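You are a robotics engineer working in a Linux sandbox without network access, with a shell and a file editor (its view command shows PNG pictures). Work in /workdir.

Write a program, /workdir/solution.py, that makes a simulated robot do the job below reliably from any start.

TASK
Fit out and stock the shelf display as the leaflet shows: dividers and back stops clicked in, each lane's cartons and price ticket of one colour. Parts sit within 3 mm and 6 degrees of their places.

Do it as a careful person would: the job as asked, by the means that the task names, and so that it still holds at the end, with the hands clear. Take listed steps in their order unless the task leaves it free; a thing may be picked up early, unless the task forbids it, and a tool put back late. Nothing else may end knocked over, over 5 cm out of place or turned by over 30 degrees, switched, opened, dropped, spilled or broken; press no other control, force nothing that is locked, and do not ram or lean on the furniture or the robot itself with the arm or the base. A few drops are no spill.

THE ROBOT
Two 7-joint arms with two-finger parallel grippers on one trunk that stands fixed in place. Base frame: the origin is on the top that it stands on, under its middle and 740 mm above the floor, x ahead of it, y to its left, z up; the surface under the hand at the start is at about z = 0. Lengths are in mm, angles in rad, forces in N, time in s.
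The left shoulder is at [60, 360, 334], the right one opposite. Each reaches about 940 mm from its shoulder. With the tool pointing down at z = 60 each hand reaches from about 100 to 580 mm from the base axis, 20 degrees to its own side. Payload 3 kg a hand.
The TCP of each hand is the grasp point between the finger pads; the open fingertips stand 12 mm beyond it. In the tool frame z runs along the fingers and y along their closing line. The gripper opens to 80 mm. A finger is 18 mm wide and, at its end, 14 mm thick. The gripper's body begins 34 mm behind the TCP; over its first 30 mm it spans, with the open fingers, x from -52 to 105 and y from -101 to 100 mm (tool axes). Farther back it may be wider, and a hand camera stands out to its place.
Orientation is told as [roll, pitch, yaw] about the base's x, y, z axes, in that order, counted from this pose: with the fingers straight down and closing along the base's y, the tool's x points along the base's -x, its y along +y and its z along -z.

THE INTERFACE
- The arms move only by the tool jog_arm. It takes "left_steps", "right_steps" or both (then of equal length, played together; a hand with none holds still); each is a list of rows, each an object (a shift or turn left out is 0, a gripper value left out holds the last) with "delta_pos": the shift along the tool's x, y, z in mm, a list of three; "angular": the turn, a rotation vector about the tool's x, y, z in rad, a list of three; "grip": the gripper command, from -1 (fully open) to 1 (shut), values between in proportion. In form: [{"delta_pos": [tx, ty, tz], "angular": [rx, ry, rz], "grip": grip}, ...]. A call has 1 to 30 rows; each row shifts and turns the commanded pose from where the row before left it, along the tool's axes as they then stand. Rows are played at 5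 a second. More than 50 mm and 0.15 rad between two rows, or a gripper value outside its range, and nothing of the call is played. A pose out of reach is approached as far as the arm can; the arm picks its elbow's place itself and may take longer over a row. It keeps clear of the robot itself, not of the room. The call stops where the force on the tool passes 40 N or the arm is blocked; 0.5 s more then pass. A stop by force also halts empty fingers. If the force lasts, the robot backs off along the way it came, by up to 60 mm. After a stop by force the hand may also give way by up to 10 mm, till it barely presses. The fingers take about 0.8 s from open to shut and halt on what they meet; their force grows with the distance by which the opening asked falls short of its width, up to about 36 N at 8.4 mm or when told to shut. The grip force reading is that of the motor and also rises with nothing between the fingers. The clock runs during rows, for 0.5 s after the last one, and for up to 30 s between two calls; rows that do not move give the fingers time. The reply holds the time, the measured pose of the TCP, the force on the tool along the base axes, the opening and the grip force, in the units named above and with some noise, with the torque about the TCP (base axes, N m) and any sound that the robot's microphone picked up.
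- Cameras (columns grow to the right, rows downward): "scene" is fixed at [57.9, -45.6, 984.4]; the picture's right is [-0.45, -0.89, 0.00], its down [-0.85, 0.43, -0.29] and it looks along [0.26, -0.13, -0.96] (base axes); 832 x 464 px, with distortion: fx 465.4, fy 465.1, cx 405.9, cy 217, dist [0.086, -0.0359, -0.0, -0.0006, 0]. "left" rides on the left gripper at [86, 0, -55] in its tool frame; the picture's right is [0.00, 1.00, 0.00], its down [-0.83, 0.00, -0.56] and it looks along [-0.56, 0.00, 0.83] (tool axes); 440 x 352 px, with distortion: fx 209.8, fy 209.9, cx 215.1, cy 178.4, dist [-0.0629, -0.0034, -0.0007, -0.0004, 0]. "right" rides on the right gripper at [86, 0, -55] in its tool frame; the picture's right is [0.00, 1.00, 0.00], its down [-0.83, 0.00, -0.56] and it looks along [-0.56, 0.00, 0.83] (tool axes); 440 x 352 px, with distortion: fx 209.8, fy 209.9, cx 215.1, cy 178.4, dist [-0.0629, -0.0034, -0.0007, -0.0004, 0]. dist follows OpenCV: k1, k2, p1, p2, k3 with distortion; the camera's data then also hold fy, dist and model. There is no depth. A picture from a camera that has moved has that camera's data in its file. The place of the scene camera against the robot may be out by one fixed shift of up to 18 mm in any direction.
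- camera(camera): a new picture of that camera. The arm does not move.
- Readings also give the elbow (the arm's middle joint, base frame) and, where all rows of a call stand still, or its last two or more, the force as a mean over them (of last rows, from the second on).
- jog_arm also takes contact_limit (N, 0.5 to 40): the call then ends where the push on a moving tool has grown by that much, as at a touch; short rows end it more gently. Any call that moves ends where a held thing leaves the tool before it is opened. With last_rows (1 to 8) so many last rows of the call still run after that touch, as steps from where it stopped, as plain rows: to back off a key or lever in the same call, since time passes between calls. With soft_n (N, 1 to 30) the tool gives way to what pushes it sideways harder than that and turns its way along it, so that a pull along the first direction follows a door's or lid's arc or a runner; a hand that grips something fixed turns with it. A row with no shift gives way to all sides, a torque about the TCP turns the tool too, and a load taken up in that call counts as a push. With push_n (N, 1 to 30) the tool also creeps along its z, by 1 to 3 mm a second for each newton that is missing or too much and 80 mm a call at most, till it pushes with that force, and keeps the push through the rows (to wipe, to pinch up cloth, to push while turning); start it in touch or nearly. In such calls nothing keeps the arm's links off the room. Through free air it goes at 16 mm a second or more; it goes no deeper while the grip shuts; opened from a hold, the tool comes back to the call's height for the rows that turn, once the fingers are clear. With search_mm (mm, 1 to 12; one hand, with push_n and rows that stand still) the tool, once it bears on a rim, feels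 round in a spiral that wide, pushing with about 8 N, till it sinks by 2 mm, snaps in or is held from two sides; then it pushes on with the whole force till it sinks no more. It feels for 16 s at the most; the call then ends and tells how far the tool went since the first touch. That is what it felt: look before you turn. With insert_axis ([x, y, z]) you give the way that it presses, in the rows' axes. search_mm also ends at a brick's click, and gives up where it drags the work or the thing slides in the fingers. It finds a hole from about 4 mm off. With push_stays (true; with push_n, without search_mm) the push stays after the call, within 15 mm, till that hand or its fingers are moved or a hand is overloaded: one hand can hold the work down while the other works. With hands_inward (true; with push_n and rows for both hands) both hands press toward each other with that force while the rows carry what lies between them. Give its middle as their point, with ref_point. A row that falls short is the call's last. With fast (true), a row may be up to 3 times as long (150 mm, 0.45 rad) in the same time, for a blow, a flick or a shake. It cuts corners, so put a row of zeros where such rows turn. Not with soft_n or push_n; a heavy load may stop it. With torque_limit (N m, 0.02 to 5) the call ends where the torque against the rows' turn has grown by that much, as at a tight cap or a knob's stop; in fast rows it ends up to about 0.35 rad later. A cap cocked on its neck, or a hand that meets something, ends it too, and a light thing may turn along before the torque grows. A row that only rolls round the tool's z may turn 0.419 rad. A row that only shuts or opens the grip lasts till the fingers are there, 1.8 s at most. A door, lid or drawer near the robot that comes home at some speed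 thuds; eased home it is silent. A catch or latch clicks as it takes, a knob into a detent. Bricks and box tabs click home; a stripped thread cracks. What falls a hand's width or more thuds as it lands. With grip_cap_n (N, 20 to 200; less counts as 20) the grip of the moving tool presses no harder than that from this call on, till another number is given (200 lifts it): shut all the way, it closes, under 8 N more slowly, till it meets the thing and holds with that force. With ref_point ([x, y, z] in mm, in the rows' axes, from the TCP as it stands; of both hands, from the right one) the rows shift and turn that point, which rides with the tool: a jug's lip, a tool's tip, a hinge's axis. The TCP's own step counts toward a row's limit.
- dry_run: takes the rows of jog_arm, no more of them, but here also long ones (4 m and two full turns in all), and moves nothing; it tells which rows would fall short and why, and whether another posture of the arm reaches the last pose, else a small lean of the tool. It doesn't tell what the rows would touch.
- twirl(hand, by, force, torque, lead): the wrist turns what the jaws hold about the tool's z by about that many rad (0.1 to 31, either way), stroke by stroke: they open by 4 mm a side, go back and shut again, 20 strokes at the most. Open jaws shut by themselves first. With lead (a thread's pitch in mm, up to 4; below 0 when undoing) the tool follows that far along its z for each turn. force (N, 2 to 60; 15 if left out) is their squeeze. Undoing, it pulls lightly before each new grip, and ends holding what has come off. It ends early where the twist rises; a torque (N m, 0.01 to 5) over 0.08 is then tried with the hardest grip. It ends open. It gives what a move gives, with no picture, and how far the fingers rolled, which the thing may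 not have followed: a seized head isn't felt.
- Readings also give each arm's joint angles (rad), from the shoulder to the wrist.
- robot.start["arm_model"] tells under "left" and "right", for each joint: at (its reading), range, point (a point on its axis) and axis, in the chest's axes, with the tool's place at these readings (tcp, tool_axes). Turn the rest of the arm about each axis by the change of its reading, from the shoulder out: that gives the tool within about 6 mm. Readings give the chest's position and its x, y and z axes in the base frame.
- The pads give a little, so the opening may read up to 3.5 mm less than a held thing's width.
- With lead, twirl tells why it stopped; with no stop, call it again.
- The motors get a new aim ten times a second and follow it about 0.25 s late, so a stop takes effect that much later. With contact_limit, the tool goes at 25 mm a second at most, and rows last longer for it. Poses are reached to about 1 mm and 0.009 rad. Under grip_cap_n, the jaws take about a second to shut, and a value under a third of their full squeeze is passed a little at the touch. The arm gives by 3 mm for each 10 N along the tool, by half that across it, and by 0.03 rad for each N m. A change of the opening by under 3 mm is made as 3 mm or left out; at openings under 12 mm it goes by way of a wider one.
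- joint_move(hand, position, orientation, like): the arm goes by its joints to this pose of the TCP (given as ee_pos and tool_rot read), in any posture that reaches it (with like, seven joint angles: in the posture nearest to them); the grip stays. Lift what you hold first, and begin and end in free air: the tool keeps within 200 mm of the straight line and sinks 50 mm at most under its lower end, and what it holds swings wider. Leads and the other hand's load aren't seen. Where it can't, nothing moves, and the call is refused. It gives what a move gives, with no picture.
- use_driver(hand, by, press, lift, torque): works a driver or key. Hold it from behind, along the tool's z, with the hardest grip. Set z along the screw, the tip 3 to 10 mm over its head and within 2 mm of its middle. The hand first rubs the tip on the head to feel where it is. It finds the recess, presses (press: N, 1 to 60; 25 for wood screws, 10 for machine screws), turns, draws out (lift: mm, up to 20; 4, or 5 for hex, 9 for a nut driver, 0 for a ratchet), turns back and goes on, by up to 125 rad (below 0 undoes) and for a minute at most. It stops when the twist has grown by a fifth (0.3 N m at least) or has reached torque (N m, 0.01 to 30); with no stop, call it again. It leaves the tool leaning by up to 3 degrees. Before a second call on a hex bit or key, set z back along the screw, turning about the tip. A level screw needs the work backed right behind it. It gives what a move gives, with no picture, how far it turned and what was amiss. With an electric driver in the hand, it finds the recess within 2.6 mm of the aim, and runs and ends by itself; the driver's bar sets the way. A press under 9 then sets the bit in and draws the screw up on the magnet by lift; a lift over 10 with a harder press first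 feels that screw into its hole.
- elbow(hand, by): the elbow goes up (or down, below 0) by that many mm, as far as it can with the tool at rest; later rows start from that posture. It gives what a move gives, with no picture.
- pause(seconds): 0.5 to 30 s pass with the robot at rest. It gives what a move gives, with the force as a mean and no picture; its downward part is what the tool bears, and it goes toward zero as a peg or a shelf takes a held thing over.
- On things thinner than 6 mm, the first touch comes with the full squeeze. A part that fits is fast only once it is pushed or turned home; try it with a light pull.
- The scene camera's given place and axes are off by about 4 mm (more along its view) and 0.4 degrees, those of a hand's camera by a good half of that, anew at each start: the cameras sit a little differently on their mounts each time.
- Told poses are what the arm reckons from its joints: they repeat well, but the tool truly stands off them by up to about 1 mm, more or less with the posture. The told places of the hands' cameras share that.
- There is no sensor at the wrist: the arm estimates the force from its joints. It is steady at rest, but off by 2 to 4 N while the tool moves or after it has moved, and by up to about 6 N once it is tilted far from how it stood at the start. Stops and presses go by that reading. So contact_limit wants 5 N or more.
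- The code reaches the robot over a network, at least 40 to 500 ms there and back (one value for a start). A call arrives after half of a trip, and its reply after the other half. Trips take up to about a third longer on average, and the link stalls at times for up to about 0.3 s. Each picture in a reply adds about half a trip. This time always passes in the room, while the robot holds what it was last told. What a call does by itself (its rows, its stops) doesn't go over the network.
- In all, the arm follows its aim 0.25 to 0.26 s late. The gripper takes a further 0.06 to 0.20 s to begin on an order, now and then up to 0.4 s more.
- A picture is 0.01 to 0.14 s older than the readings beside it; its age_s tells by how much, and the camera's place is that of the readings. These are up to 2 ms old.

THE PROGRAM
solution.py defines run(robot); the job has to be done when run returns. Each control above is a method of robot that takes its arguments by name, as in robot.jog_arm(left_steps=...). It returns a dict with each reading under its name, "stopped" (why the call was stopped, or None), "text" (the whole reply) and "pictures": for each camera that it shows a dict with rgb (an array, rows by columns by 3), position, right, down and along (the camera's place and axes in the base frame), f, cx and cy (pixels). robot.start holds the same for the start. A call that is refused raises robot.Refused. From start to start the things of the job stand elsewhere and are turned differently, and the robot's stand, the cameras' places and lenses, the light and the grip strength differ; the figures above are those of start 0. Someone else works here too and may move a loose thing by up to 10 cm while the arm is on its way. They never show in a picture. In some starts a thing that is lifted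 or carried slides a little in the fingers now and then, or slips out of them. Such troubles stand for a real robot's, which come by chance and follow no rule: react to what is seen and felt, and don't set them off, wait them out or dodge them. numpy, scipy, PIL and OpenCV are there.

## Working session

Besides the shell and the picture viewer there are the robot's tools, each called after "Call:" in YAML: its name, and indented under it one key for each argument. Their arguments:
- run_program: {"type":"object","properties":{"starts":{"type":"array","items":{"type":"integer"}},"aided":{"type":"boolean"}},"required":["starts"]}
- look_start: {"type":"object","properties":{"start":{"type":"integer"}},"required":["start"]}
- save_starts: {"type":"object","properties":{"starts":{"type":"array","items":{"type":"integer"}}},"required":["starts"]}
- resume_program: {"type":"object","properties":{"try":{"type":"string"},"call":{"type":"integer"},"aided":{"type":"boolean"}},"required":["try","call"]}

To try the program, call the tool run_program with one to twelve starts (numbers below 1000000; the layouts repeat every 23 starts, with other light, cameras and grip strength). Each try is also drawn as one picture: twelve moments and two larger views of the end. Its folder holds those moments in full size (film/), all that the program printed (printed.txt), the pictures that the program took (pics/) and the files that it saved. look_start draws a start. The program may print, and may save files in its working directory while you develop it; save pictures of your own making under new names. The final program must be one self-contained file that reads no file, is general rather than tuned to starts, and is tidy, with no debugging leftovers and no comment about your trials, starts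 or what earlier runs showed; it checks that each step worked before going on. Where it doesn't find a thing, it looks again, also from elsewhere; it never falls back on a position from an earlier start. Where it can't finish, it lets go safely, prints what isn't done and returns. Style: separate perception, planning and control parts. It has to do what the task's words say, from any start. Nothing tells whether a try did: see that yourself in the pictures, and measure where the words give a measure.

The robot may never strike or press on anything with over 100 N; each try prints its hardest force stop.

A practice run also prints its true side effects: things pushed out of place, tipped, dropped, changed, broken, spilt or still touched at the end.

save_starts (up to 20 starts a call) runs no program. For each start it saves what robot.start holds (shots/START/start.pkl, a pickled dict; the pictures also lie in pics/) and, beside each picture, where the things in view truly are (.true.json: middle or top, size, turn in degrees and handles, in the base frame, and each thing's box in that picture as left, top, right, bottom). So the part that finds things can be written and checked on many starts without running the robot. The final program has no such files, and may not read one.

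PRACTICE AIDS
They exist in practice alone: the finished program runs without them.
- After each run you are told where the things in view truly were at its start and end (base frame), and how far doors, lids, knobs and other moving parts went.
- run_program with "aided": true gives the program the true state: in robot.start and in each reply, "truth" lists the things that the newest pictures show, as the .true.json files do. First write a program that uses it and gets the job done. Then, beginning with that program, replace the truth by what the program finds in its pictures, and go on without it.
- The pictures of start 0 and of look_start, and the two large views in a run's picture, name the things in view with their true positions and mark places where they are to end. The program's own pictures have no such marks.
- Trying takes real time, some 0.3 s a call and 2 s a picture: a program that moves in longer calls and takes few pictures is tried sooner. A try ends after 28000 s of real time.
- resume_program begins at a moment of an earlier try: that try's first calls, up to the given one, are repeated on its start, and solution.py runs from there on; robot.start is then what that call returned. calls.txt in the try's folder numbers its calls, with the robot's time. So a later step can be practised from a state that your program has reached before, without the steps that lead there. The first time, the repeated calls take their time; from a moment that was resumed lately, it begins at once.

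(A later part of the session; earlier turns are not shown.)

```bash
cd /workdir && cat src/l_job.py src/k_handler.py
```

```text
# =============================================================================
# THE JOB
# =============================================================================

MOST_SETBACKS = 24  # for each of the leaflet's steps
MOST_DRAGS = 6
SWEEPS = np.linspace((950, 1080), (190, 310), 4).T  # where the cameras go, counted from the wall on the right


class Job:
    def __init__(self, robot):
        self.rig, self.place = Rig(robot), Workplace()
        self.arms, self.watch = Arms(self.rig, self.place), Watch(self.place)
        self.handler = Handler(self.arms, self.watch)
        self.drags = 0
        self.turns = itertools.cycle((0.0, 0.6, -0.6))

    def run(self):
        self.survey()
        if self.place.missing():
            print(f"Nothing is done, as this was not found: {', '.join(self.place.missing())}.")
        else:
            self.assemble()

    def survey(self):
        """Finds the kit, from more places if need be, and calibrates the cameras on it."""
        rig, place = self.rig, self.place
        views = [rig.view(hand, rig.robot.start["pictures"][hand]) for hand in HANDS]
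        self._calibrate(views, {view.hand: rough_mount(view, rig.told_mount[view.hand]) for view in views}, [])
        place.note_walls(views)
        for hand in HANDS:
            self.arms.rise(hand, TALLEST + 50)
        for columns in SWEEPS:
            views += self.arms.sweep(place.right + columns)
            place.note_walls(views)
            place.read_survey(views)
            if place.marks():
                self._calibrate(views, rig.mount, place.marks())
                place.read_survey(views)
            if not place.missing() and not place.lost:
                break
        if not place.missing():
            self.watch.note_leaning(views)

    def _calibrate(self, views, mounts, marks):
        self.rig.mount = calibrate(views, mounts, marks, self.place.things() if marks else Boxes())
        for view in views:
            view.mount_at(self.rig.mount[view.hand])

    def assemble(self):
        """Goes through the leaflet's steps, and once more through those that could not be done."""
        for _ in range(2):
            self.take_steps()
        if self.arms.hold:
            self.attempt(self.handler.let_go)
        for hand in HANDS:
            self.attempt(self.arms.park, hand)
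        for seat in self.place.open_seats(SEATS):
            print(f"Not done: the {seat.kind.name} at {seat.pose[:2, 3]} on the base.")

    def take_steps(self):
        """Takes the earliest step that is not done, and looks whether what stands loose in the display is still right.

        A step that had to be left open is taken up again as soon as a lost part has been found."""
        place, chances = self.place, [3] * len(STEPS)
        while due := [k for k, step in enumerate(STEPS) if chances[k] and place.open_seats(step)]:
            k, step, lost = due[0], STEPS[due[0]], len(place.lost)
            self.fill(step)
            chances[k] = 0 if place.open_seats(step) else chances[k] - 1
            if not step[0].kind.clicks:
                self.attempt(self.inspect)
            if len(place.lost) < lost:
                chances[:k] = [max(count, 1) for count in chances[:k]]

    def fill(self, step):
        """Fills the seats of one step."""
        place, setbacks, may_drag, may_search = self.place, 0, True, True
        for _ in range(6 * len(step) + MOST_SETBACKS):
            seats = place.open_seats(step)
            if self.arms.hold:
                way = way_to_leave(place, self.arms.hold) if self.arms.hold.tries < 10 else None
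                done = self.attempt(self.handler.leave, *way) if way else self.attempt(self.handler.let_go)
            elif not seats or setbacks >= MOST_SETBACKS:
                return
            else:
                early = early_drag(place) if may_drag and self.drags < MOST_DRAGS else None
                carry = early or next_carry(place, seats) or freeing_drag(place, seats) or rescue(place, seats)
                if carry:
                    done = self.attempt(self.handler.perform, carry)
                elif may_search:
                    done = self.attempt(self.search, seats)
                else:
                    return
                self.drags += bool(early)
                may_drag, may_search = bool(early) or not done, bool(carry)
            setbacks += not done

    def attempt(self, action, *arguments):
        """Tries an action; after a setback the hands draw back and the cameras look again."""
        try:
            action(*arguments)
            return True
        except Setback as setback:
            print(setback)
            point = setback.point
        for _ in range(3):
            try:
                self.arms.check_hold()
                self.handler.withdraw()
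                if point is not None:
                    self.look_again(point, next(self.turns))
                break
            except Setback as setback:
                print(setback)
                point = point if setback.point is None else setback.point
        return False

    def inspect(self):
        """Looks the display over; its fences and tickets show their faces only from low down at its front."""
        base = self.place.base
        front = self.arms.look_round(apply(base, TICKET_ROW * Y), 260, [yaw_of(base) + QUARTER], (0.85, 0.7, 0.55))
        self.look_again(base[:3, 3], 0.0, *front)

    def look_again(self, point, turn, *views):
        """Looks at a spot from three sides, and over the whole bench if a part is missing there."""
        views = [*views, *self.arms.look_round(point, 290, yaw_of(self.place.base) + turn + SIDES)]
        self.watch.update(views, point)
        if self.place.lost:
            self.watch.update(views + self.arms.sweep(self.place.right + SWEEPS[0]), point)

    def search(self, seats):
        """With no way to go on, looks from nearer and from other sides at the parts needed, and on the boards."""
        place = self.place
        needed = dict.fromkeys(place.lost + [part for seat in seats for part in place.candidates(seat)])
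        points = [part.middle() for part in needed] + [where[:3, 3] for where in place.boards.values()]
        for k, point in enumerate(points):
            if place.lost or k < len(needed):
                self.watch.update(self.arms.look_round(point, 230, (1.05, np.pi, -1.05)), point)


def run(robot):
    Job(robot).run()


# =============================================================================
# CONTROL: taking, passing on and leaving parts
# =============================================================================

TOUCH, HARDEST_PUSH = 8.0, 30.0  # N
GENTLE_GRIP, FULL_GRIP = 20, 200
OVERSHOOT = 2.0  # of a finger that opens from a hold
HEADER_SHUNT = 17.0
PROBES = [2.2 * Y, -2.2 * Y, 1.6 * X, -1.6 * X, 0 * X]  # where a divider is set down anew after it has met the rim of its slot
TICKET_LEADS = (0.08, 0.28)  # how clearly it must be seen to have slid: high up, and in the shade just over the dark base
LONGEST_SLIDE = 24.0  # by which a part may sit higher in the fingers than it seems to


class Handler:
    """Handles the parts, looking before each step and checking after it."""

    def __init__(self, arms, watch):
        self.arms, self.watch, self.rig, self.place = arms, watch, arms.rig, arms.place
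        self.way_down = {}
        self.alarms = 0

    def perform(self, carry):
        (self.drag if carry.slide else self.carry if carry.take.grasp.width else self.rake)(carry)

    def carry(self, carry):
        part, take = carry.source.part, carry.take
        self._grip(carry.source, take, functools.partial(self._locate, part))
        held = inverse(self.rig.tool(take.hand)) @ part.pose
        if self.rig.opening(take.hand) < take.grasp.width + 2.5:
            held = squared(held, take.grasp)
        self.arms.take_hold(Hold(part, take.hand, held, take.grasp, carry.target))
        self.place.parts.remove(part)
        part.moves += 1
        self._lift()
        if carry.handover:
            self._pass_on(carry.handover, carry.leave)
        self.leave(carry.target, carry.leave)

    def drag(self, carry):
        """Slides a board over the bench."""
        def locate(views, doubt):
            return self._locate_board(board, views[-1], doubt) @ carry.source.on_board

        hand, board = carry.take.hand, carry.source.board
        self._grip(carry.source, carry.take, locate)
        grip = inverse(carry.slide[0]) @ self.rig.aim[hand]
        self.rig.jog(hand, *[where @ grip for where in carry.slide[1:]], step=3, contact_limit=HARDEST_PUSH)
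        self.rig.jog(hand, self.rig.corrected(hand, carry.slide[-1] @ grip), step=2, contact_limit=HARDEST_PUSH)
        self.rig.jog(hand, rest=3, soft_n=3)
        self.place.move(board, self.rig.tool(hand) @ inverse(grip))
        self.rig.set_fingers(hand, carry.leave.opening)
        self.way_down[hand] = carry.leave.tools
        self.withdraw()
        self._locate_board(board, self.arms.look(hand), 8.0)

    def rake(self, carry):
        """Draws a part over the bench with the shut fingers bearing on it."""
        part, hand, tools = carry.source.part, carry.take.hand, carry.take.tools
        shift = carry.target.where[:3, 3] - carry.source.where[:3, 3]
        part.moves += 1
        self._arrive(carry.take)
        tools = moved_along(tools, self._locate(part, [self.arms.look(hand)], 5.0) @ carry.take.grasp.tool)
        self.rig.set_fingers(hand, 0)
        self._come_down(hand, tools[:-1] + [shifted(tools[-1], 6 * Z)], carry.source)
        self.rig.press(hand, TOUCH)
        bearing = self.rig.aim[hand]
        self.rig.press(hand, TOUCH, shifted(bearing, shift), rest=0)
        self.way_down[hand] = moved_along(carry.leave.tools, self.rig.aim[hand])
        part.pose = shifted(part.pose, (self.rig.aim[hand] - bearing)[:3, 3] * (1, 1, 0))
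        self.withdraw()
        self.watch.update(self.arms.look_round(part.middle(), 260, (0.0, 2.1, -2.1)), part.middle())

    def leave(self, station, access):
        """Puts the held part down, or into its socket or clip."""
        hold, hand = self.arms.hold, access.hand
        hold.tries += 1
        leads = TICKET_LEADS if hold.part.kind is TICKET else [0.08 if hold.misses else 0.18] * 2
        self._arrive(access)
        where = self._look_to_leave(station, 6.0, leads[0])
        if np.any(np.array(apart(where @ inverse(hold.pose), access.tools[-1])) > (3.0, 0.04)):
            raise Setback(f"the {hold.part.name} needs another way down")
        tools = moved_along(access.tools, where @ inverse(hold.pose))
        upper, lower = cut_at_hover(tools, hand_boxes(hold.grasp.span) + hold.boxes(), self.place.things(), 6.5)
        self._come_down(hand, upper, station)
        where = self._look_to_leave(station, 2.5, leads[1])
        tools = moved_along(upper[-1:] + lower, where @ inverse(hold.pose))
        if not self._insert(tools, station):
            self._check_reach(hand, station)
            hold.misses += 1
            hold.part.mishaps[hand, hold.grasp] += 1
            raise Setback(f"the {hold.part.name} did not go home")
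        opening = max(access.opening, self.rig.opening(hand) + 3.3)
        if hold.part.kind is CARTON:
            self._rise_clear(hand, opening)
        self.rig.set_fingers(hand, opening)
        self.arms.hold = None
        self.place.note(hold.part, shifted(where, (station.where[2, 3] - where[2, 3]) * Z), station.seat)
        self.withdraw(upper[-1][2, 3])
        self._check_left(hold.part, self.arms.look(hand))
        self.withdraw()
        self.alarms = 0
        if hold.part.kind is HEADER and not station.seat:  # its ends do not show from above
            self.watch.update(self.arms.look_round(where[:3, 3], 290, yaw_of(where) + SIDES), where[:3, 3])

    def let_go(self):
        """Lowers the held part till it touches something, and lets go of it."""
        hold, start = self.arms.hold, self.rig.aim[self.arms.hold.hand]
        self.way_down[hold.hand] = [start]
        self.rig.jog(hold.hand, shifted(start, -self.arms.load().corners()[..., 2].min() * Z), step=5, contact_limit=TOUCH)
        self.rig.set_fingers(hold.hand, hold.grasp.span + 2 * TAKING_PLAY)
        self.arms.drop_hold("had to be let go")

    def withdraw(self, height=np.inf):
        """Takes each hand back up the way it came, at first straight up; it stays below `height` if that is given."""
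        for hand, tools in list(self.way_down.items()):
            here = self.rig.aim[hand]
            above = [tool for tool in tools[::-1] if here[2, 3] + 2 < tool[2, 3] <= height + 0.1]
            if above:
                first = shifted(here, min(above[0][2, 3] - here[2, 3], 25) * Z)
                self.rig.jog(hand, first, step=5, contact_limit=25)
                self.rig.jog(hand, *above)
            if height == np.inf:
                del self.way_down[hand]

    def _arrive(self, access):
        hand = access.hand
        self.arms.park(other_hand(hand))
        effort = np.linalg.norm((access.joints - self.rig.joints(hand)) * JOINT_SWEEP, axis=1) / 4000
        self.arms.go(hand, access.joints[np.argmin(access.costs + effort)])

    def _check_reach(self, hand, station):
        if self.rig.is_cramped:
            self.place.out_of_reach.append((hand, station.where[:3, 3]))
            raise Setback(f"the {hand} arm is too cramped to work on the {station.part.name} there")

    def _rise_clear(self, hand, opening):
        """The fingers overshoot as they open, so between two cartons they first rise just clear of their tops."""
        cartons = Boxes.joined(part.boxes() for part in self.place.parts if part.kind is CARTON)
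        fingers = finger_boxes(opening + 2 * OVERSHOOT)
        tools = [shifted(self.rig.aim[hand], rise * Z) for rise in range(13)]
        clear = next((tool for tool in tools if fingers.at(tool).gap(cartons) > 2.4), tools[0])
        if clear is not tools[0]:
            self.rig.jog(hand, clear, step=3)

    def _come_down(self, hand, tools, station):
        self.way_down[hand] = tools
        if not self.rig.jog(hand, *tools[1:], step=5, contact_limit=1.5 * TOUCH):
            self._check_reach(hand, station)
            raise Setback(f"the {hand} hand was stopped on its way down", self.rig.tool(hand)[:3, 3])

    def _lower(self, hand, tools):
        """Follows the poses in short stages that make up for the arm's lag; tells whether nothing was touched."""
        return all(self.rig.jog(hand, self.rig.corrected(hand, tool), step=4, contact_limit=TOUCH)
                   for tool in spaced(tools, 14))

    def _locate(self, part, views, doubt):
        """A part's pose by all these pictures, if the newest still shows it there."""
        if self.watch.locate(part, views[-1:], doubt).is_below(0.28):
            raise Setback(f"the {part.name} is not seen where it was", part.middle())
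        part.pose = self.watch.locate(part, views, doubt).pose
        return part.pose

    def _locate_board(self, board, view, doubt):
        where = self.watch.locate_board(board, [view], doubt)
        if where is None:
            raise Setback(f"the {board.name} is not seen where it was", self.place.boards[board][:3, 3])
        return where

    def _check_surroundings(self, view, where):
        """Asks for a new look if something near the work has moved, but not over and over for the same step."""
        spots = self.watch.surprises(view, where[:3, 3]) if self.alarms < 2 else []
        if spots:
            self.alarms += 1
            raise Setback("something has moved", spots[0])

    def _grip(self, station, access, locate):
        """Goes down to a thing, locating it on the way, and shuts the fingers on it."""
        def look_for_goal(doubt, leeway):
            views.append(self.arms.look(hand))
            tool = locate(views, doubt) @ access.grasp.tool
            self._check_surroundings(views[-1], station.where)
            if np.any(np.array(apart(tool, access.tools[-1])) > leeway):
                raise Setback(f"the {part.name} needs another grasp", part.middle() if part.is_loose() else None)
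            return tool

        hand, part, views = access.hand, station.part, []
        self.rig.set_fingers(hand, access.opening, grip_cap_n=GENTLE_GRIP if part.kind in (CARTON, TICKET) else FULL_GRIP)
        part.mishaps[hand, access.grasp] += 1
        self._arrive(access)
        goal = look_for_goal(5.0, (4.0, 0.08))
        upper, lower = cut_at_hover(moved_along(access.tools, goal), hand_boxes(access.opening), self.place.things(), 8.5)
        self._come_down(hand, upper, station)
        goal = look_for_goal(3.0, (6.0, 0.12))
        self._lower(hand, moved_along(upper[-1:] + lower, goal))
        reached = apart(self.rig.tool(hand), goal)[0] < 3.5
        if reached:
            self.rig.set_fingers(hand, 0)
        else:
            self._check_reach(hand, station)
        if not (reached and self.arms.is_gripping(hand, access.grasp)):
            self.rig.set_fingers(hand, access.opening)
            raise Setback(f"the fingers missed the {part.name}", part.middle())
        part.mishaps[hand, access.grasp] -= 1

    def _lift(self):
        hold = self.arms.hold
        free = self.rig.jog(hold.hand, shifted(self.rig.aim[hold.hand], 12 * Z), step=3, contact_limit=2 * TOUCH)
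        self.arms.check_hold()
        if not free:
            self.rig.set_fingers(hold.hand, hold.grasp.span + 2 * TAKING_PLAY)
            self.arms.hold = None
            self.place.note(hold.part, hold.part.pose)
            hold.part.mishaps[hold.hand, hold.grasp] += 1
            raise Setback(f"the {hold.part.name} does not come free", hold.part.middle())
        self.withdraw()
        self.arms.check_hold()

    def _pass_on(self, handover, access):
        hold, grasp = self.arms.hold, access.grasp
        giver, taker = hold.hand, access.hand
        self.arms.go(giver, handover.giver)
        self.arms.check_hold()
        hold.pose = self.watch.locate_held(hold.part, hold.pose, self.rig.look(giver), 0.18)
        if handover_room(hold.true_grasp(), grasp) < 3:
            raise Setback(f"the {hold.part.name} cannot be passed on as it is held")
        self.rig.set_fingers(taker, grasp.width + 14, grip_cap_n=GENTLE_GRIP)
        self.arms.go(taker, handover.taker)
        stand_off = self.rig.aim[taker]
        where = self.rig.tool(giver) @ hold.pose
        for back in (STAND_OFF, 28):
            self.rig.jog(taker, backed(where @ grasp.tool, back), step=4, contact_limit=TOUCH)
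            giving = hand_boxes(hold.grasp.width).at(self.rig.tool(giver))
            where = self.watch.locate_offered(hold.part, where, self.rig.look(taker), giving)
        reached = self._lower(taker, [backed(where @ grasp.tool, back) for back in (28, 0)])
        if reached:
            self.rig.set_fingers(taker, 0, grip_cap_n=GENTLE_GRIP if hold.part.kind in (CARTON, TICKET) else FULL_GRIP)
        if not (reached and self.arms.is_gripping(taker, grasp)):
            self.rig.set_fingers(taker, grasp.width + 14)
            self.rig.jog(taker, stand_off, step=5)
            hold.part.mishaps[giver, hold.grasp] += 1
            raise Setback(f"the {taker} hand missed the {hold.part.name}")
        self.rig.set_fingers(giver, hold.grasp.width + 14)
        held = squared(inverse(self.rig.tool(taker)) @ where, grasp)
        self.arms.take_hold(Hold(hold.part, taker, held, grasp, hold.target))
        self.rig.jog(giver, backed(self.rig.aim[giver], STAND_OFF), step=5, contact_limit=2 * TOUCH)
        self.arms.check_hold()

    def _look_to_leave(self, station, doubt, lead):
        """Where a picture shows the held part's place; how the part is held is measured anew."""
        hold = self.arms.hold
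        self.arms.check_hold()
        view = self.rig.look(hold.hand)
        hold.pose = self.watch.locate_held(hold.part, hold.pose, view, lead)
        view = view.without(self.arms.load().grown(1.0))
        where = self._locate_board(station.board, view, doubt) @ station.on_board if station.board else station.where
        self._check_surroundings(view, where)
        return where

    def _insert(self, tools, station):
        """Lowers the held part along the tool poses till it bears, and presses it home; tells whether it got there."""
        hold, goal, rim, snaps = self.arms.hold, tools[-1], station.rim, self.rig.snaps
        hand, clicks = hold.hand, bool(station.seat) and hold.part.kind.clicks

        def height():
            return self.rig.tool(hand)[2, 3] - goal[2, 3]

        def is_down():
            return abs(height()) < (1.5 if hold.has_slid() else max(rim - 2.5, 4.2))

        def has_clicked():
            return self.rig.snaps > snaps

        self._set_down(hand, tools, rim)
        for probe in PROBES if hold.part.kind is DIVIDER and rim else ():  # pressed on one end, it would turn in the fingers
            if rim - 0.7 < height() < rim + 3:
                goal = shifted(tools[-1], station.where[:3, :3] @ probe)
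                self._set_down(hand, [goal], rim)
        is_in = is_down()
        for force in (10, 18, 28, HARDEST_PUSH, HARDEST_PUSH) if clicks else (8, 10) if rim else ():
            self.arms.check_hold()
            if height() > rim + 8 or (has_clicked() if clicks else is_in and height() < 1.3):
                break
            feeling = {"search_mm": 3} if not is_in else {"soft_n": 3} if force == HARDEST_PUSH else {}
            is_in |= self.rig.press(hand, force, **feeling) or is_down()
            if self.rig.is_cramped:
                return has_clicked() if clicks else is_down()
            if is_in and feeling and hold.part.kind is FENCE:
                self._draw_off_end(hand, goal, station.where[:3, 0])
            if is_in and (feeling and not has_clicked() or not clicks):  # feeling round leaves a part leaning
                straight = between(shifted(goal, height() * Z), self.rig.tool(hand), 0.25)
                self.rig.jog(hand, straight, step=2, contact_limit=TOUCH)
        for side in (-1, 1) if hold.part.kind is HEADER and station.seat and is_in else ():
            if height() > 5:  # it has caught on one end of its slot and hangs askew, till it is slid off that end
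                for shift, rest in ((side * HEADER_SHUNT, 5), (0, 14)):
                    self.rig.press(hand, TOUCH, shifted(goal, shift * station.where[:3, 0] + height() * Z), rest=rest)
        self.arms.check_hold()
        if clicks:
            return has_clicked() or is_in and self._clicks_when_eased(hand)
        return is_in and (height() < 2.5 or hold.misses > 0 or hold.part.kind is not HEADER) if rim else height() < 3.5

    def _set_down(self, hand, tools, rim):
        """Goes along the poses to just over the rim of a socket, and on down till the held part bears."""
        over = [shifted(tools[-1], (rim + lift) * Z) for lift in (4.5, 1.5)]
        if self._lower(hand, [tool for tool in tools if tool[2, 3] > over[0][2, 3]] + over):
            self.rig.jog(hand, self.rig.corrected(hand, shifted(tools[-1], -LONGEST_SLIDE * Z)), step=2, contact_limit=TOUCH)

    def _draw_off_end(self, hand, goal, along):
        """A part that bears on an end wall of its slot tips, and takes the hand the way in which it has to go on."""
        drift = (self.rig.tool(hand) - goal)[:3, 3] @ along
        if abs(drift) > 2.0:
            self.rig.jog(hand, shifted(self.rig.tool(hand), 4.0 * np.sign(drift) * along), step=1, contact_limit=0.75 * TOUCH)
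            self.rig.press(hand, TOUCH)

    def _clicks_when_eased(self, hand):
        """A part that has been pressed in may click only as the hand eases off."""
        snaps, start = self.rig.snaps, self.rig.aim[hand]
        self.rig.jog(hand, shifted(start, 6 * Z), step=1, contact_limit=0.75 * TOUCH)
        if self.rig.snaps > snaps:
            self.rig.jog(hand, start, step=2, contact_limit=2 * TOUCH)
        return self.rig.snaps > snaps

    def _check_left(self, part, view):
        """Makes sure that a part has stayed where it was put."""
        found = self.watch.review(part, [view])
        if found.is_below(0.22) or found.is_above(0.4) and has_strayed(part.kind, part.pose, found.pose, True):
            raise Setback(f"the {part.name} is not seen to stand as it was put", part.middle())


def squared(held, grasp):
    """A part's pose in the tool's frame once the pads have turned it square and centred it."""
    k = np.abs(held[1, :3]).argmax()
    sine = np.cross(held[:3, k] * np.sign(held[1, k]), Y)
    held = pose(turn=rot_of(unit(sine) * np.arcsin(np.linalg.norm(sine)))) @ held
    return shifted(held, -apply(held, grasp.tool[:3, 3])[1] * Y)


def moved_along(tools, goal):
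    """The tool poses, all shifted and turned on the spot as the last one is to reach the goal."""
    shift, turn = goal[:3, 3] - tools[-1][:3, 3], goal[:3, :3] @ tools[-1][:3, :3].T
    return [pose(tool[:3, 3] + shift, turn @ tool[:3, :3]) for tool in tools]


def cut_at_hover(tools, body, things, room):
    """A way down in two parts, cut where the body first comes within `room` of the things."""
    for k, ends in enumerate(zip(tools, tools[1:]), 1):
        chain = spaced(ends, 3)
        for hover, tool in zip(chain, chain[1:]):
            if body.at(tool).gap(things) < room:
                return tools[:k] + [hover], tools[k:]
    return tools, tools[-1:]
```

```bash
cd /workdir && cat src/g_tasks.py src/g_routes.py
```

```text
# =============================================================================
# PLANNING: what to do next
# =============================================================================

SHORT_DRAG, WIDEST_TURN = 43.0, 0.35  # a board stays well within 5 cm and 30 degrees of how it stood, if it can
WORTH_A_DRAG = 15.0
MOST_MOVES = 8  # of one part, before it is no longer moved just to get it into the open
FRICTION_LEVER = 0.71  # the mean lever of a plate's friction on the bench, as a share of half its diagonal
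# The room that the palm needs round the base and round a ticket, and that which the base's cartons take from it.
ROOM_ROUND_BASE = Boxes.spanning((-202, 202, -25, 45, 84, 150), (-170, 170, -120, 120, 84, 150))
ROOM_ROUND_TICKET = Boxes.spanning((-103, 103, -25, 25, 0, 150))
STOCK = Boxes.spanning((-91, 91, -57, 15, 0, 150))


def next_carry(place, seats):
    """The next carry toward filling the seats: for the first seat that can be served, with the handiest part.

    What has fallen onto the base is taken off it first, even if its neighbours have to come out for that."""
    for part in (part for part in place.riders(BASE) if not is_upright(part.pose)):
        beside = [other for other in place.parts if other.seat and other.kind is part.kind and not part.kind.clicks]
        if carry := carry_away(place, part) or clearing_carry(place, part, [part.middle()], carry_away, beside):
            return carry
    for seat in seats:
        best = None
        for part in place.candidates(seat):
            best = route(place, part, seat, best.cost if best else np.inf) or best
        if best:
            return best
    for seat in seats:
        for part in place.candidates(seat):
            points = [part.middle(), apply(place.base @ seat.pose, part.kind.middle)]
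            if carry := clearing_carry(place, part, points, functools.partial(route, seat=seat)):
                return carry
    return None


def way_to_leave(place, hold):
    """A station and an access for a part as it is now held: its target if possible, else anywhere safe."""
    part, target, grasp = hold.part, hold.target, hold.true_grasp()
    may_try = hold.tries < 4 and not (part.kind is HEADER and hold.misses)  # a miss turns it unseen in the fingers

    def planned():
        where = place.boards[target.board] @ target.on_board if target.board else target.where
        return [Station(place, part, where @ like, 0.0, target.seat, target.rim) for like in part.kind.likenesses
                if may_try and is_vacant(place, part, where)]

    def laid_down():
        poses = [pose(turn=rot_z(yaw) @ TOOL_DOWN) @ hold.pose for yaw in np.arange(8) * np.pi / 4]
        return [Station(place, part, shifted(where, (*spot, -part.kind.boxes.at(where).corners()[..., 2].min())))
                for spot in bench_spots(place, part, 3) for where in poses]

    def trial(station):
        _, (access,) = yield from accesses(station.cost, [(station, hold.hand, grasp, False)])
        yield station, access

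    for stations in (planned, lambda: resting_stations(place, part) if hold.tries < 7 else [], laid_down):
        found = cheapest(map(trial, stations()), OUT_OF_REACH_COST)
        if found:
            return found
    return None


def carry_away(place, part, points=()):
    """A carry that puts a part down in the open as it is, well away from these points; a thin one goes into a clip."""
    source, clips = Station(place, part, part.pose), clip_stations(place, part) if is_upright(part.pose) else []
    spots = clips + bench_stations(place, part, part.pose, 4, points, UNSTEADY_COST * bool(clips))
    return (best_carry(place, source, spots, 8.0) or best_carry(place, source, spots, more=source.rough_grasps())
            if part.moves < MOST_MOVES else None)


def rescue(place, seats):
    """A carry that gets a needed part out of a spot from which it has no way to its seat."""
    needed = (part for seat in seats for part in place.candidates(seat)
              if any(best_access(end, False) for end in seat_stations(place, part, seat)))
    for part in dict.fromkeys(needed):
        for plan in (functools.partial(carry_away, points=[part.middle()]), raking):
            if carry := plan(place, part) or clearing_carry(place, part, [part.middle()], plan):
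                return carry
    return None


def raking(place, part):
    """A carry that draws a lying part along, with the fingertips on its top, to where it can be gripped or has more room."""
    def openness(where):
        return min(part.kind.boxes.at(where).gap(place.room()[1:] + FOOT_ROOM), 70.0)

    def room_on_the_way(body, end):
        """A part that is propped on something low slides up over it."""
        return Boxes.joined(body.at(shifted(where, (1 + np.clip(slope @ (where - part.pose)[:2, 3], 0, 10)) * Z))
                            for where in spaced([part.pose, end], 10)).gap(around)

    def trial(end, hand, touch):
        yield touch.cost + end.cost + 2 * USUAL_COST
        yield touch.cost + end.cost + USUAL_COST + float(source.least_cost(hand, touch, True))
        if room_on_the_way(hand_boxes(0).at(touch.tool), end.where) > 2.5:
            yield from direct_trial(source, end, hand, touch, False)

    source, around, ends = Station(place, part, part.pose), place.room()[1:] + place.things([part]) + FOOT_ROOM, []
    face = part.pose[:3, np.abs(part.pose[2, :3]).argmax()]
    slope = -face[:2] / face[2]
    room = min(room_on_the_way(part.kind.boxes, part.pose), 3.0) - 2.0
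    more = rough_grasps(part.kind, part.kind.rest_of(part.pose), place.room()[:1])
    for heading in np.arange(16) * np.pi / 8 if part.moves < MOST_MOVES and not is_upright(part.pose) else ():
        for length in (30, 60, 90, 130):
            end = shifted(part.pose, length * rot_z(heading) @ X)
            if room_on_the_way(part.kind.boxes, end) < room or apply(end, part.kind.middle)[0] < BENCH_FRONT + 70:
                break
            if access := best_access(Station(place, part, place.settled(part.kind, end)), True, 7.0, more):
                ends.append(Station(place, part, end, float(access.cost) + length / 100))
            elif openness(end) > openness(part.pose) + 2:
                ends.append(Station(place, part, end, float(16 - openness(end) / 10) + length / 100))
    return cheapest(itertools.starmap(trial, itertools.product(ends, HANDS, touches(part))))


def clearing_carry(place, part, points, plan, seated=()):
    """A carry that takes a loose part, or one of `seated`, away from these points, so that there is a plan for a part."""
    def distance(other):
        return min(np.linalg.norm(other.middle() - point) for point in points)

    loose = [other for other in place.parts if other is not part and other.is_loose() and distance(other) < 190]
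    near = sorted(loose, key=distance) + sorted((other for other in seated if distance(other) < 110), key=distance)
    if near and plan(place.without(near), part):
        culprits = (other for other in near if plan(place.without([other]), part))
        accomplices = (other for other in near if not plan(place.without(set(near) - {other}), part))
        for other in itertools.chain(culprits, accomplices, near[:len(loose)]):
            if carry := carry_away(place, other, points):
                return carry
    return None


def crampedness(place, board, where):
    """By how many mm the work on a board at this pose would lack room: at an arm's foot, or for the hand's palm."""
    def near_foot(spot, needed):
        return max(needed - min(np.linalg.norm(spot[:2, 3] - SHOULDER[hand][:2]) for hand in HANDS), 0)

    def hemmed_in(room, around):
        return 2 * max(8 - room.gap(around), 0)

    if board is BASE:
        seats = [near_foot(where @ seat.pose, 230 if seat.pose[1, 3] < -30 else 205) for seat in place.open_seats(SEATS)]
        around = LEAFLET_BOXES.at(place.leaflet) + TRUNK
        return np.linalg.norm(seats) + hemmed_in(ROOM_ROUND_BASE.at(where), around)
    spots = [where @ inverse(place.boards[board]) @ part.pose for part in place.fixtures(board) if part.kind is TICKET]
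    return np.linalg.norm([near_foot(spot, 180) + hemmed_in(ROOM_ROUND_TICKET.at(spot), STOCK.at(place.base))
                           for spot in spots])


def drawback(place, board, where):
    """What speaks against a pose of a board: lack of room, and how far it is from where it stood."""
    distance, angle = apart(place.homes[board], where)
    if distance > board.leeway or angle > WIDEST_TURN:
        return np.inf
    return crampedness(place, board, where) + 20 * angle + 0.5 * max(distance - SHORT_DRAG, 0)


def dragged(board, where, point, shift, steps=10):
    """The poses that a board slides through when one of its points is drawn along a straight line."""
    poses, radius = [where], FRICTION_LEVER * np.linalg.norm(board.plate.half[0, :2])
    for _ in range(steps):
        lever = poses[-1][:3, :3] @ (point - board.plate.middle[0]) * (1, 1, 0)
        turn = np.cross(lever, shift / steps) / (radius ** 2 + lever @ lever)
        poses.append(moved(poses[-1], np.concatenate([shift / steps, turn]), apply(poses[-1], point)))
    return poses


def drag_options(place, board, limit):
    """Ways to slide a board that leave it less cramped, the best first: a grip, the poses, and the parts in the way."""
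    start, riders = place.boards[board], place.riders(board)
    loose = [part for part in place.parts if not place.board_under(part.middle())]
    around = place.room()[1:] + place.things([board] + riders + loose)
    room = min(board.plate.at(start).gap(around), 6.0) - 0.5
    grips = [Station(place, Part(kind, kind.colours[0], start @ spot), start @ spot) for kind, spot in board.handles]
    options = []
    for grip in (grip for grip in grips if best_access(grip, True, 7.0)):
        for heading, length in itertools.product(np.arange(24) * np.pi / 12, range(13, int(board.leeway) + 20, 7)):
            poses = dragged(board, start, grip.on_board[:3, 3], length * rot_z(heading) @ X)
            cost = drawback(place, board, poses[-1]) + 0.1 * length
            swept = Boxes.joined(board.plate.at(where) for where in poses[2::2])
            if cost < limit and swept.gap(around) > room:
                blockers = [part for part in loose if swept.gap(part.boxes()) < 8]
                options.append((cost + WORTH_A_DRAG * len(blockers), grip, poses, blockers))
    return [option[1:] for option in sorted(options, key=lambda option: option[0]) if option[0] < limit]


def boxes_in_a_ticket(place, board):
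    """Whether a ticket on this board will be hard to take once the cartons stand on the base."""
    later = place.without([part for part in place.parts if part.kind is not TICKET])
    later.parts += [Part(CARTON, seat.colour(place.lanes), place.base @ seat.pose, seat) for seat in SEATS if seat.kind is CARTON]
    return any(part.kind is TICKET and not best_access(Station(later, part, part.pose), True, 5.0)
               for part in place.fixtures(board))


def drags(place, board, gain):
    """Carries that slide a board so as to gain this much, or that first clear its way, each with its outcome."""
    for grip, poses, blockers in drag_options(place, board, drawback(place, board, place.boards[board]) - gain)[:40]:
        after = place.without(blockers).after_move(board, poses[-1])
        carry = best_carry(place, grip, [Station(after, grip.part, poses[-1] @ grip.on_board)], 12.0)
        if carry and not blockers:
            yield replace(carry, slide=poses), after
        elif carry and (carry := carry_away(place, blockers[0], apply(poses[-1], board.plate.corners()[0]))):
            yield carry, after


def early_drag(place):
    """A carry toward getting a cramped board into the open while it can still be gripped; None if none is called for."""
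    cramped = (board for board, where in place.boards.items() if crampedness(place, board, where) > WORTH_A_DRAG
               and (board is BASE or boxes_in_a_ticket(place, board)))
    return next((carry for board in cramped for carry, _ in drags(place, board, WORTH_A_DRAG)), None)


def freeing_drag(place, seats):
    """A carry toward sliding a board to where one of the seats can be served."""
    cramped = (board for board, where in place.boards.items() if crampedness(place, board, where) > 0)
    return next((carry for board in cramped for carry, after in itertools.islice(drags(place, board, -WORTH_A_DRAG), 5)
                 if any(route(after, part, seat) for seat in seats for part in after.candidates(seat))), None)


# =============================================================================
# PLANNING: from where a part is to its place, by way of regrasps if need be
# =============================================================================

USUAL_COST = 1.3  # of an access
REGRASP_COST = 4.0
MISHAP_COST = 2.0
UNSTEADY_COST = 7.0  # of standing a thin part on its edge
STAND_OFF = 70.0  # how far a hand stands back from the other before and after a handover


@dataclass
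class Handover:
    """Where a part is passed on in the air, with the postures of the giving hand and of the one that stands off."""
    where: np.ndarray
    giver: np.ndarray
    taker: np.ndarray
    cost: float


@dataclass
class Carry:
    """A part's way from one station to another: in one grasp, from hand to hand, or as the handle of a sliding board."""
    cost: float
    source: Station
    take: Access
    target: Station
    leave: Access
    handover: Handover = None
    slide: list = None


@dataclass
class Hold:
    """A part in a hand: its pose in the tool's frame, the grasp in which it was taken, and where it is to go."""
    part: Part
    hand: str
    pose: np.ndarray
    grasp: Grasp
    target: Station
    tries: int = 0
    misses: int = 0

    def has_slid(self):
        return apart(inverse(self.pose), self.grasp.tool)[0] > 3.0

    def boxes(self):
        return self.part.kind.boxes.at(self.pose)

    def true_grasp(self):
        return replace(self.grasp, tool=inverse(self.pose))


def cheapest(trials, limit=np.inf):
    """Each trial yields rising costs and at last its plan; the cheapest goes on, and those far on are favoured."""
    queue = [(0.0, 0, k, trial) for k, trial in enumerate(trials)]
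    while queue:
        _, stage, k, trial = heapq.heappop(queue)
        found = next(trial, np.inf)
        if not isinstance(found, float):
            return found
        if found < limit:
            heapq.heappush(queue, (found - 0.25 * stage, stage + 1, k, trial))
    return None


def accesses(cost, ends):
    """A trial of the accesses (station, hand, grasp, taking), quick checks first; returns the cost and the accesses."""
    costs, found = [USUAL_COST] * len(ends), []
    yield cost + sum(costs)
    for k, (station, hand, grasp, taking) in enumerate(ends):
        costs[k] = float(station.least_cost(hand, grasp, taking))
        yield cost + sum(costs)
    for k, (station, hand, grasp, _) in enumerate(ends):
        found.append(station.access(hand, grasp))
        costs[k] = float(found[-1].cost) if found[-1] else np.inf
        yield cost + sum(costs)
    return cost + sum(costs), found


def mishap_cost(part, hand, grasp):
    """What has gone wrong with a part counts against that hand, and most against grasps like the one that it used."""
    return float(sum(MISHAP_COST * count * (0.3 + 0.7 * (apart(grasp.tool, used.tool)[1] < 0.3))
                     for (side, used), count in part.mishaps.items() if side == hand and count))


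def direct_trial(source, target, hand, grasp, backward):
    order = -1 if backward else 1
    ends = [(source, hand, grasp, True), (target, hand, grasp, False)]
    cost = grasp.cost + target.cost + mishap_cost(source.part, hand, grasp)
    cost, found = yield from accesses(cost, ends[::order])
    take, leave = found[::order]
    yield Carry(cost, source, take, target, leave)


def backed(tool, distance):
    return tool @ pose(-distance * Z)


@functools.cache
def handover_room(given, taken):
    """The least gap between two hands that pass a part on in these grasps."""
    giver, taker = (hand_boxes(grasp.width + 14) for grasp in (given, taken))
    return min(min(giver.at(given.tool).gap(taker.at(backed(taken.tool, back))),
                   giver.at(backed(given.tool, back)).gap(taker.at(taken.tool))) for back in (0, 15, 35, STAND_OFF))


def find_handover(place, kind, hand, given, taken):
    """A handover from `hand` to the other, low over the bench, with both tools slanting down toward the part."""
    obstacles = place.room(TALLEST_PART)
    ahead, toward = given.tool[:3, 2], taken.tool[:3, 2]
    across = unit(ahead - toward) * (1 if hand == "right" else -1)
    up = -unit(ahead + toward)
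    level = np.array([np.cross(across, up), across, up])
    hands = Boxes.joined(hand_boxes(grasp.width + 14).at(grasp.tool) for grasp in (given, taken)) + kind.boxes
    found = []
    for (x, y), yaw, tilt in itertools.product(((400, 0), (400, -120), (330, -50)), (0, 0.5, -0.5), (0, 0.4, -0.4)):
        where = pose((x, y, 0), rot_z(yaw) @ rot_y(tilt) @ level)
        where = shifted(where, (TALLEST_PART + HEADROOM + 10 - hands.at(where).corners()[..., 2].min()) * Z)
        giving, taking = where @ given.tool, where @ taken.tool
        if hands.at(where).gap(obstacles) < 25:
            continue
        givers, first = Space(hand, obstacles, PARKED).rated_postures([backed(giving, STAND_OFF), giving], margin=15)
        if len(givers):
            takers, second = Space(other_hand(hand), obstacles, givers[0]).rated_postures(
                spaced([taking, backed(taking, STAND_OFF)], 35), near_work=True, margin=15)
            if len(takers):
                found.append(Handover(where, givers[0], takers[0], first[0] + second[0]))
                if found[-1].cost < 2:
                    break
    return min(found, key=lambda handover: handover.cost, default=None)


def passed_trial(place, source, target, hand, given, taken):
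    ends = [(source, hand, given, True), (target, other_hand(hand), taken, False)]
    cost = REGRASP_COST + given.cost + taken.cost + target.cost + mishap_cost(source.part, hand, given)
    cost, (take, leave) = yield from accesses(cost + 1.0, ends)
    handover = handover_room(given, taken) > 6 and find_handover(place, source.part.kind, hand, given, taken)
    if handover:
        yield cost + handover.cost / 2 - 1.0
        yield Carry(cost + handover.cost / 2 - 1.0, source, take, target, leave, handover)


def best_carry(place, source, targets, limit=np.inf, backward=False, more=()):
    """The cheapest carry to any of the targets. A part that lies may go from hand to hand, which sets it upright."""
    grasps = [grasp for grasp in (*GRASPS[source.part.kind], *more) if (source.where @ grasp.tool)[2, 2] < -0.45]
    trials = [direct_trial(source, target, hand, grasp, backward) for target in targets for grasp in grasps
              for hand in HANDS]
    if not is_upright(source.where):
        upright = [grasp for grasp in GRASPS[source.part.kind] if grasp.firm and grasp.cost < 1.2]
        trials += [passed_trial(place, source, target, hand, given, taken) for target in targets for given in grasps
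                   for taken in upright if is_upright(target.where) and given.tool[:3, 2] @ taken.tool[:3, 2] < 0.3
                   for hand in HANDS]
    return cheapest(trials, limit)


def best_access(station, taking, limit=np.inf, more=()):
    def trial(hand, grasp):
        _, (access,) = yield from accesses(grasp.cost, [(station, hand, grasp, taking)])
        yield access

    return cheapest((trial(hand, grasp) for grasp in (*GRASPS[station.part.kind], *more) for hand in HANDS), limit)


def is_vacant(place, part, where):
    """Whether no other loose part stands where this one would."""
    others = Boxes.joined(other.boxes() for other in place.parts if other is not part and not other.seat)
    return part.kind.boxes.at(where).gap(others) > 0


def seat_stations(place, part, seat):
    return [Station(place, part, place.base @ seat.pose @ like, 0.3 * k, seat, part.kind.rim)
            for k, like in enumerate(part.kind.likenesses) if is_vacant(place, part, place.base @ seat.pose)]


def bench_spots(place, part, count, away=()):
    """Free spots on the bench with the most room round them, preferring those that both hands reach."""
    spots = grid_of(np.arange(160, place.ahead - 110, 15.0), np.arange(place.right + 120, place.left(), 15.0), [8.0])
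    around = place.room()[1:] + place.things([part], fine=False) + FOOT_ROOM
    room = around.distance(spots).min(-1) - part.kind.size[:2].max() / 2
    reach = np.array([np.linalg.norm((spots - SHOULDER[hand])[:, :2], axis=1) for hand in HANDS])
    awkward = (np.maximum(reach - 680, 0) + np.maximum(290 - reach, 0)).clip(0, 150).sum(0)
    merit = np.where(room > 20, np.minimum(room, 70) - 0.3 * awkward, -np.inf)
    for point in away:
        merit[np.linalg.norm((spots - point)[:, :2], axis=1) < 170] = -np.inf
    found = []
    while len(found) < count and merit.max(initial=-np.inf) > -np.inf:
        found.append(spots[merit.argmax(), :2])
        merit[np.linalg.norm(spots[:, :2] - found[-1], axis=1) < 100] = -np.inf
    return found


def bench_stations(place, part, rest, count, away=(), cost=0.0):
    """Spots on the bench for a part that is tilted as in the pose `rest`."""
    rest = shifted(rest, -np.append(apply(rest, part.kind.middle)[:2], part.kind.boxes.at(rest).corners()[..., 2].min()))
    return [Station(place, part, flat_pose(*spot, yaw) @ rest, cost) for spot in bench_spots(place, part, count, away)
            for yaw in np.arange(0, 2 * np.pi / (len(part.kind.likenesses) if is_upright(rest) else 1), np.pi / 4)]


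def clip_stations(place, part):
    """The holders' free clips that a part fits into."""
    poses = [where @ stand @ like for board, where in place.boards.items() for held, stand in board.stands
             if held.size[:2].min() == part.kind.size[:2].min() for like in part.kind.likenesses]
    return [Station(place, part, where, 1.0, rim=CLIP_HEIGHT) for where in poses if is_vacant(place, part, where)]


def resting_stations(place, part):
    """Where a part can wait between two carries."""
    kind = part.kind
    lying = [] if is_upright(part.pose) else bench_stations(place, part, kind.rest_of(part.pose), 4)
    if kind in (CARTON, STOP):
        return lying + bench_stations(place, part, np.eye(4), 4)
    slots = [Station(place, part, place.base @ seat.pose @ like, rim=TICKET.rim) for seat in place.open_seats(SEATS)
             if kind in (FENCE, TICKET) and seat.kind is TICKET for like in kind.likenesses]
    on_edge = [] if kind is HEADER else bench_stations(place, part, np.eye(4), 2, cost=UNSTEADY_COST)
    on_edge += [Station(place, part, place.boards[RACK] @ flat_pose(x, 0, yaw, BOARD), UNSTEADY_COST + 2)
                for x in (-55, 55) for yaw in np.arange(4) * np.pi / 4 if kind in (FENCE, TICKET)]
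    return lying + [station for station in clip_stations(place, part) + slots + on_edge
                    if is_vacant(place, part, station.where)
                    and (part not in place.parts or misplacement(kind, station.where, part.pose)[0] > 10)]


def waypoints(place, part, targets, limit=np.inf):
    """Ever more resting stations from which a part gets on to the targets: in one carry, then in two."""
    waiting, ends = resting_stations(place, part), list(targets)
    for _ in range(2):
        onward = [(rest, best_carry(place, rest, ends, limit - rest.cost - REGRASP_COST - 2, backward=True))
                  for rest in waiting]
        waiting = [rest for rest, carry in onward if not carry]
        for rest, carry in onward:
            if carry:
                rest.cost += REGRASP_COST + carry.cost
                ends.append(rest)
        yield ends[len(targets):]


def route(place, part, seat, limit=np.inf):
    """The first carry of a part's cheapest way to its seat, with the cost of the whole way; None if there is none."""
    source, targets = Station(place, part, part.pose), seat_stations(place, part, seat)
    best = best_carry(place, source, targets, limit)
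    limit = best.cost if best else limit
    more = [] if best or is_upright(part.pose) else source.rough_grasps()
    if limit > REGRASP_COST + 5 and best_access(source, True, more=more) and any(best_access(end, False) for end in targets):
        for rests in waypoints(place, part, targets, limit):
            best = best_carry(place, source, rests, limit) or more and best_carry(place, source, rests, limit, more=more) or best
            if best:
                break
    return best
```

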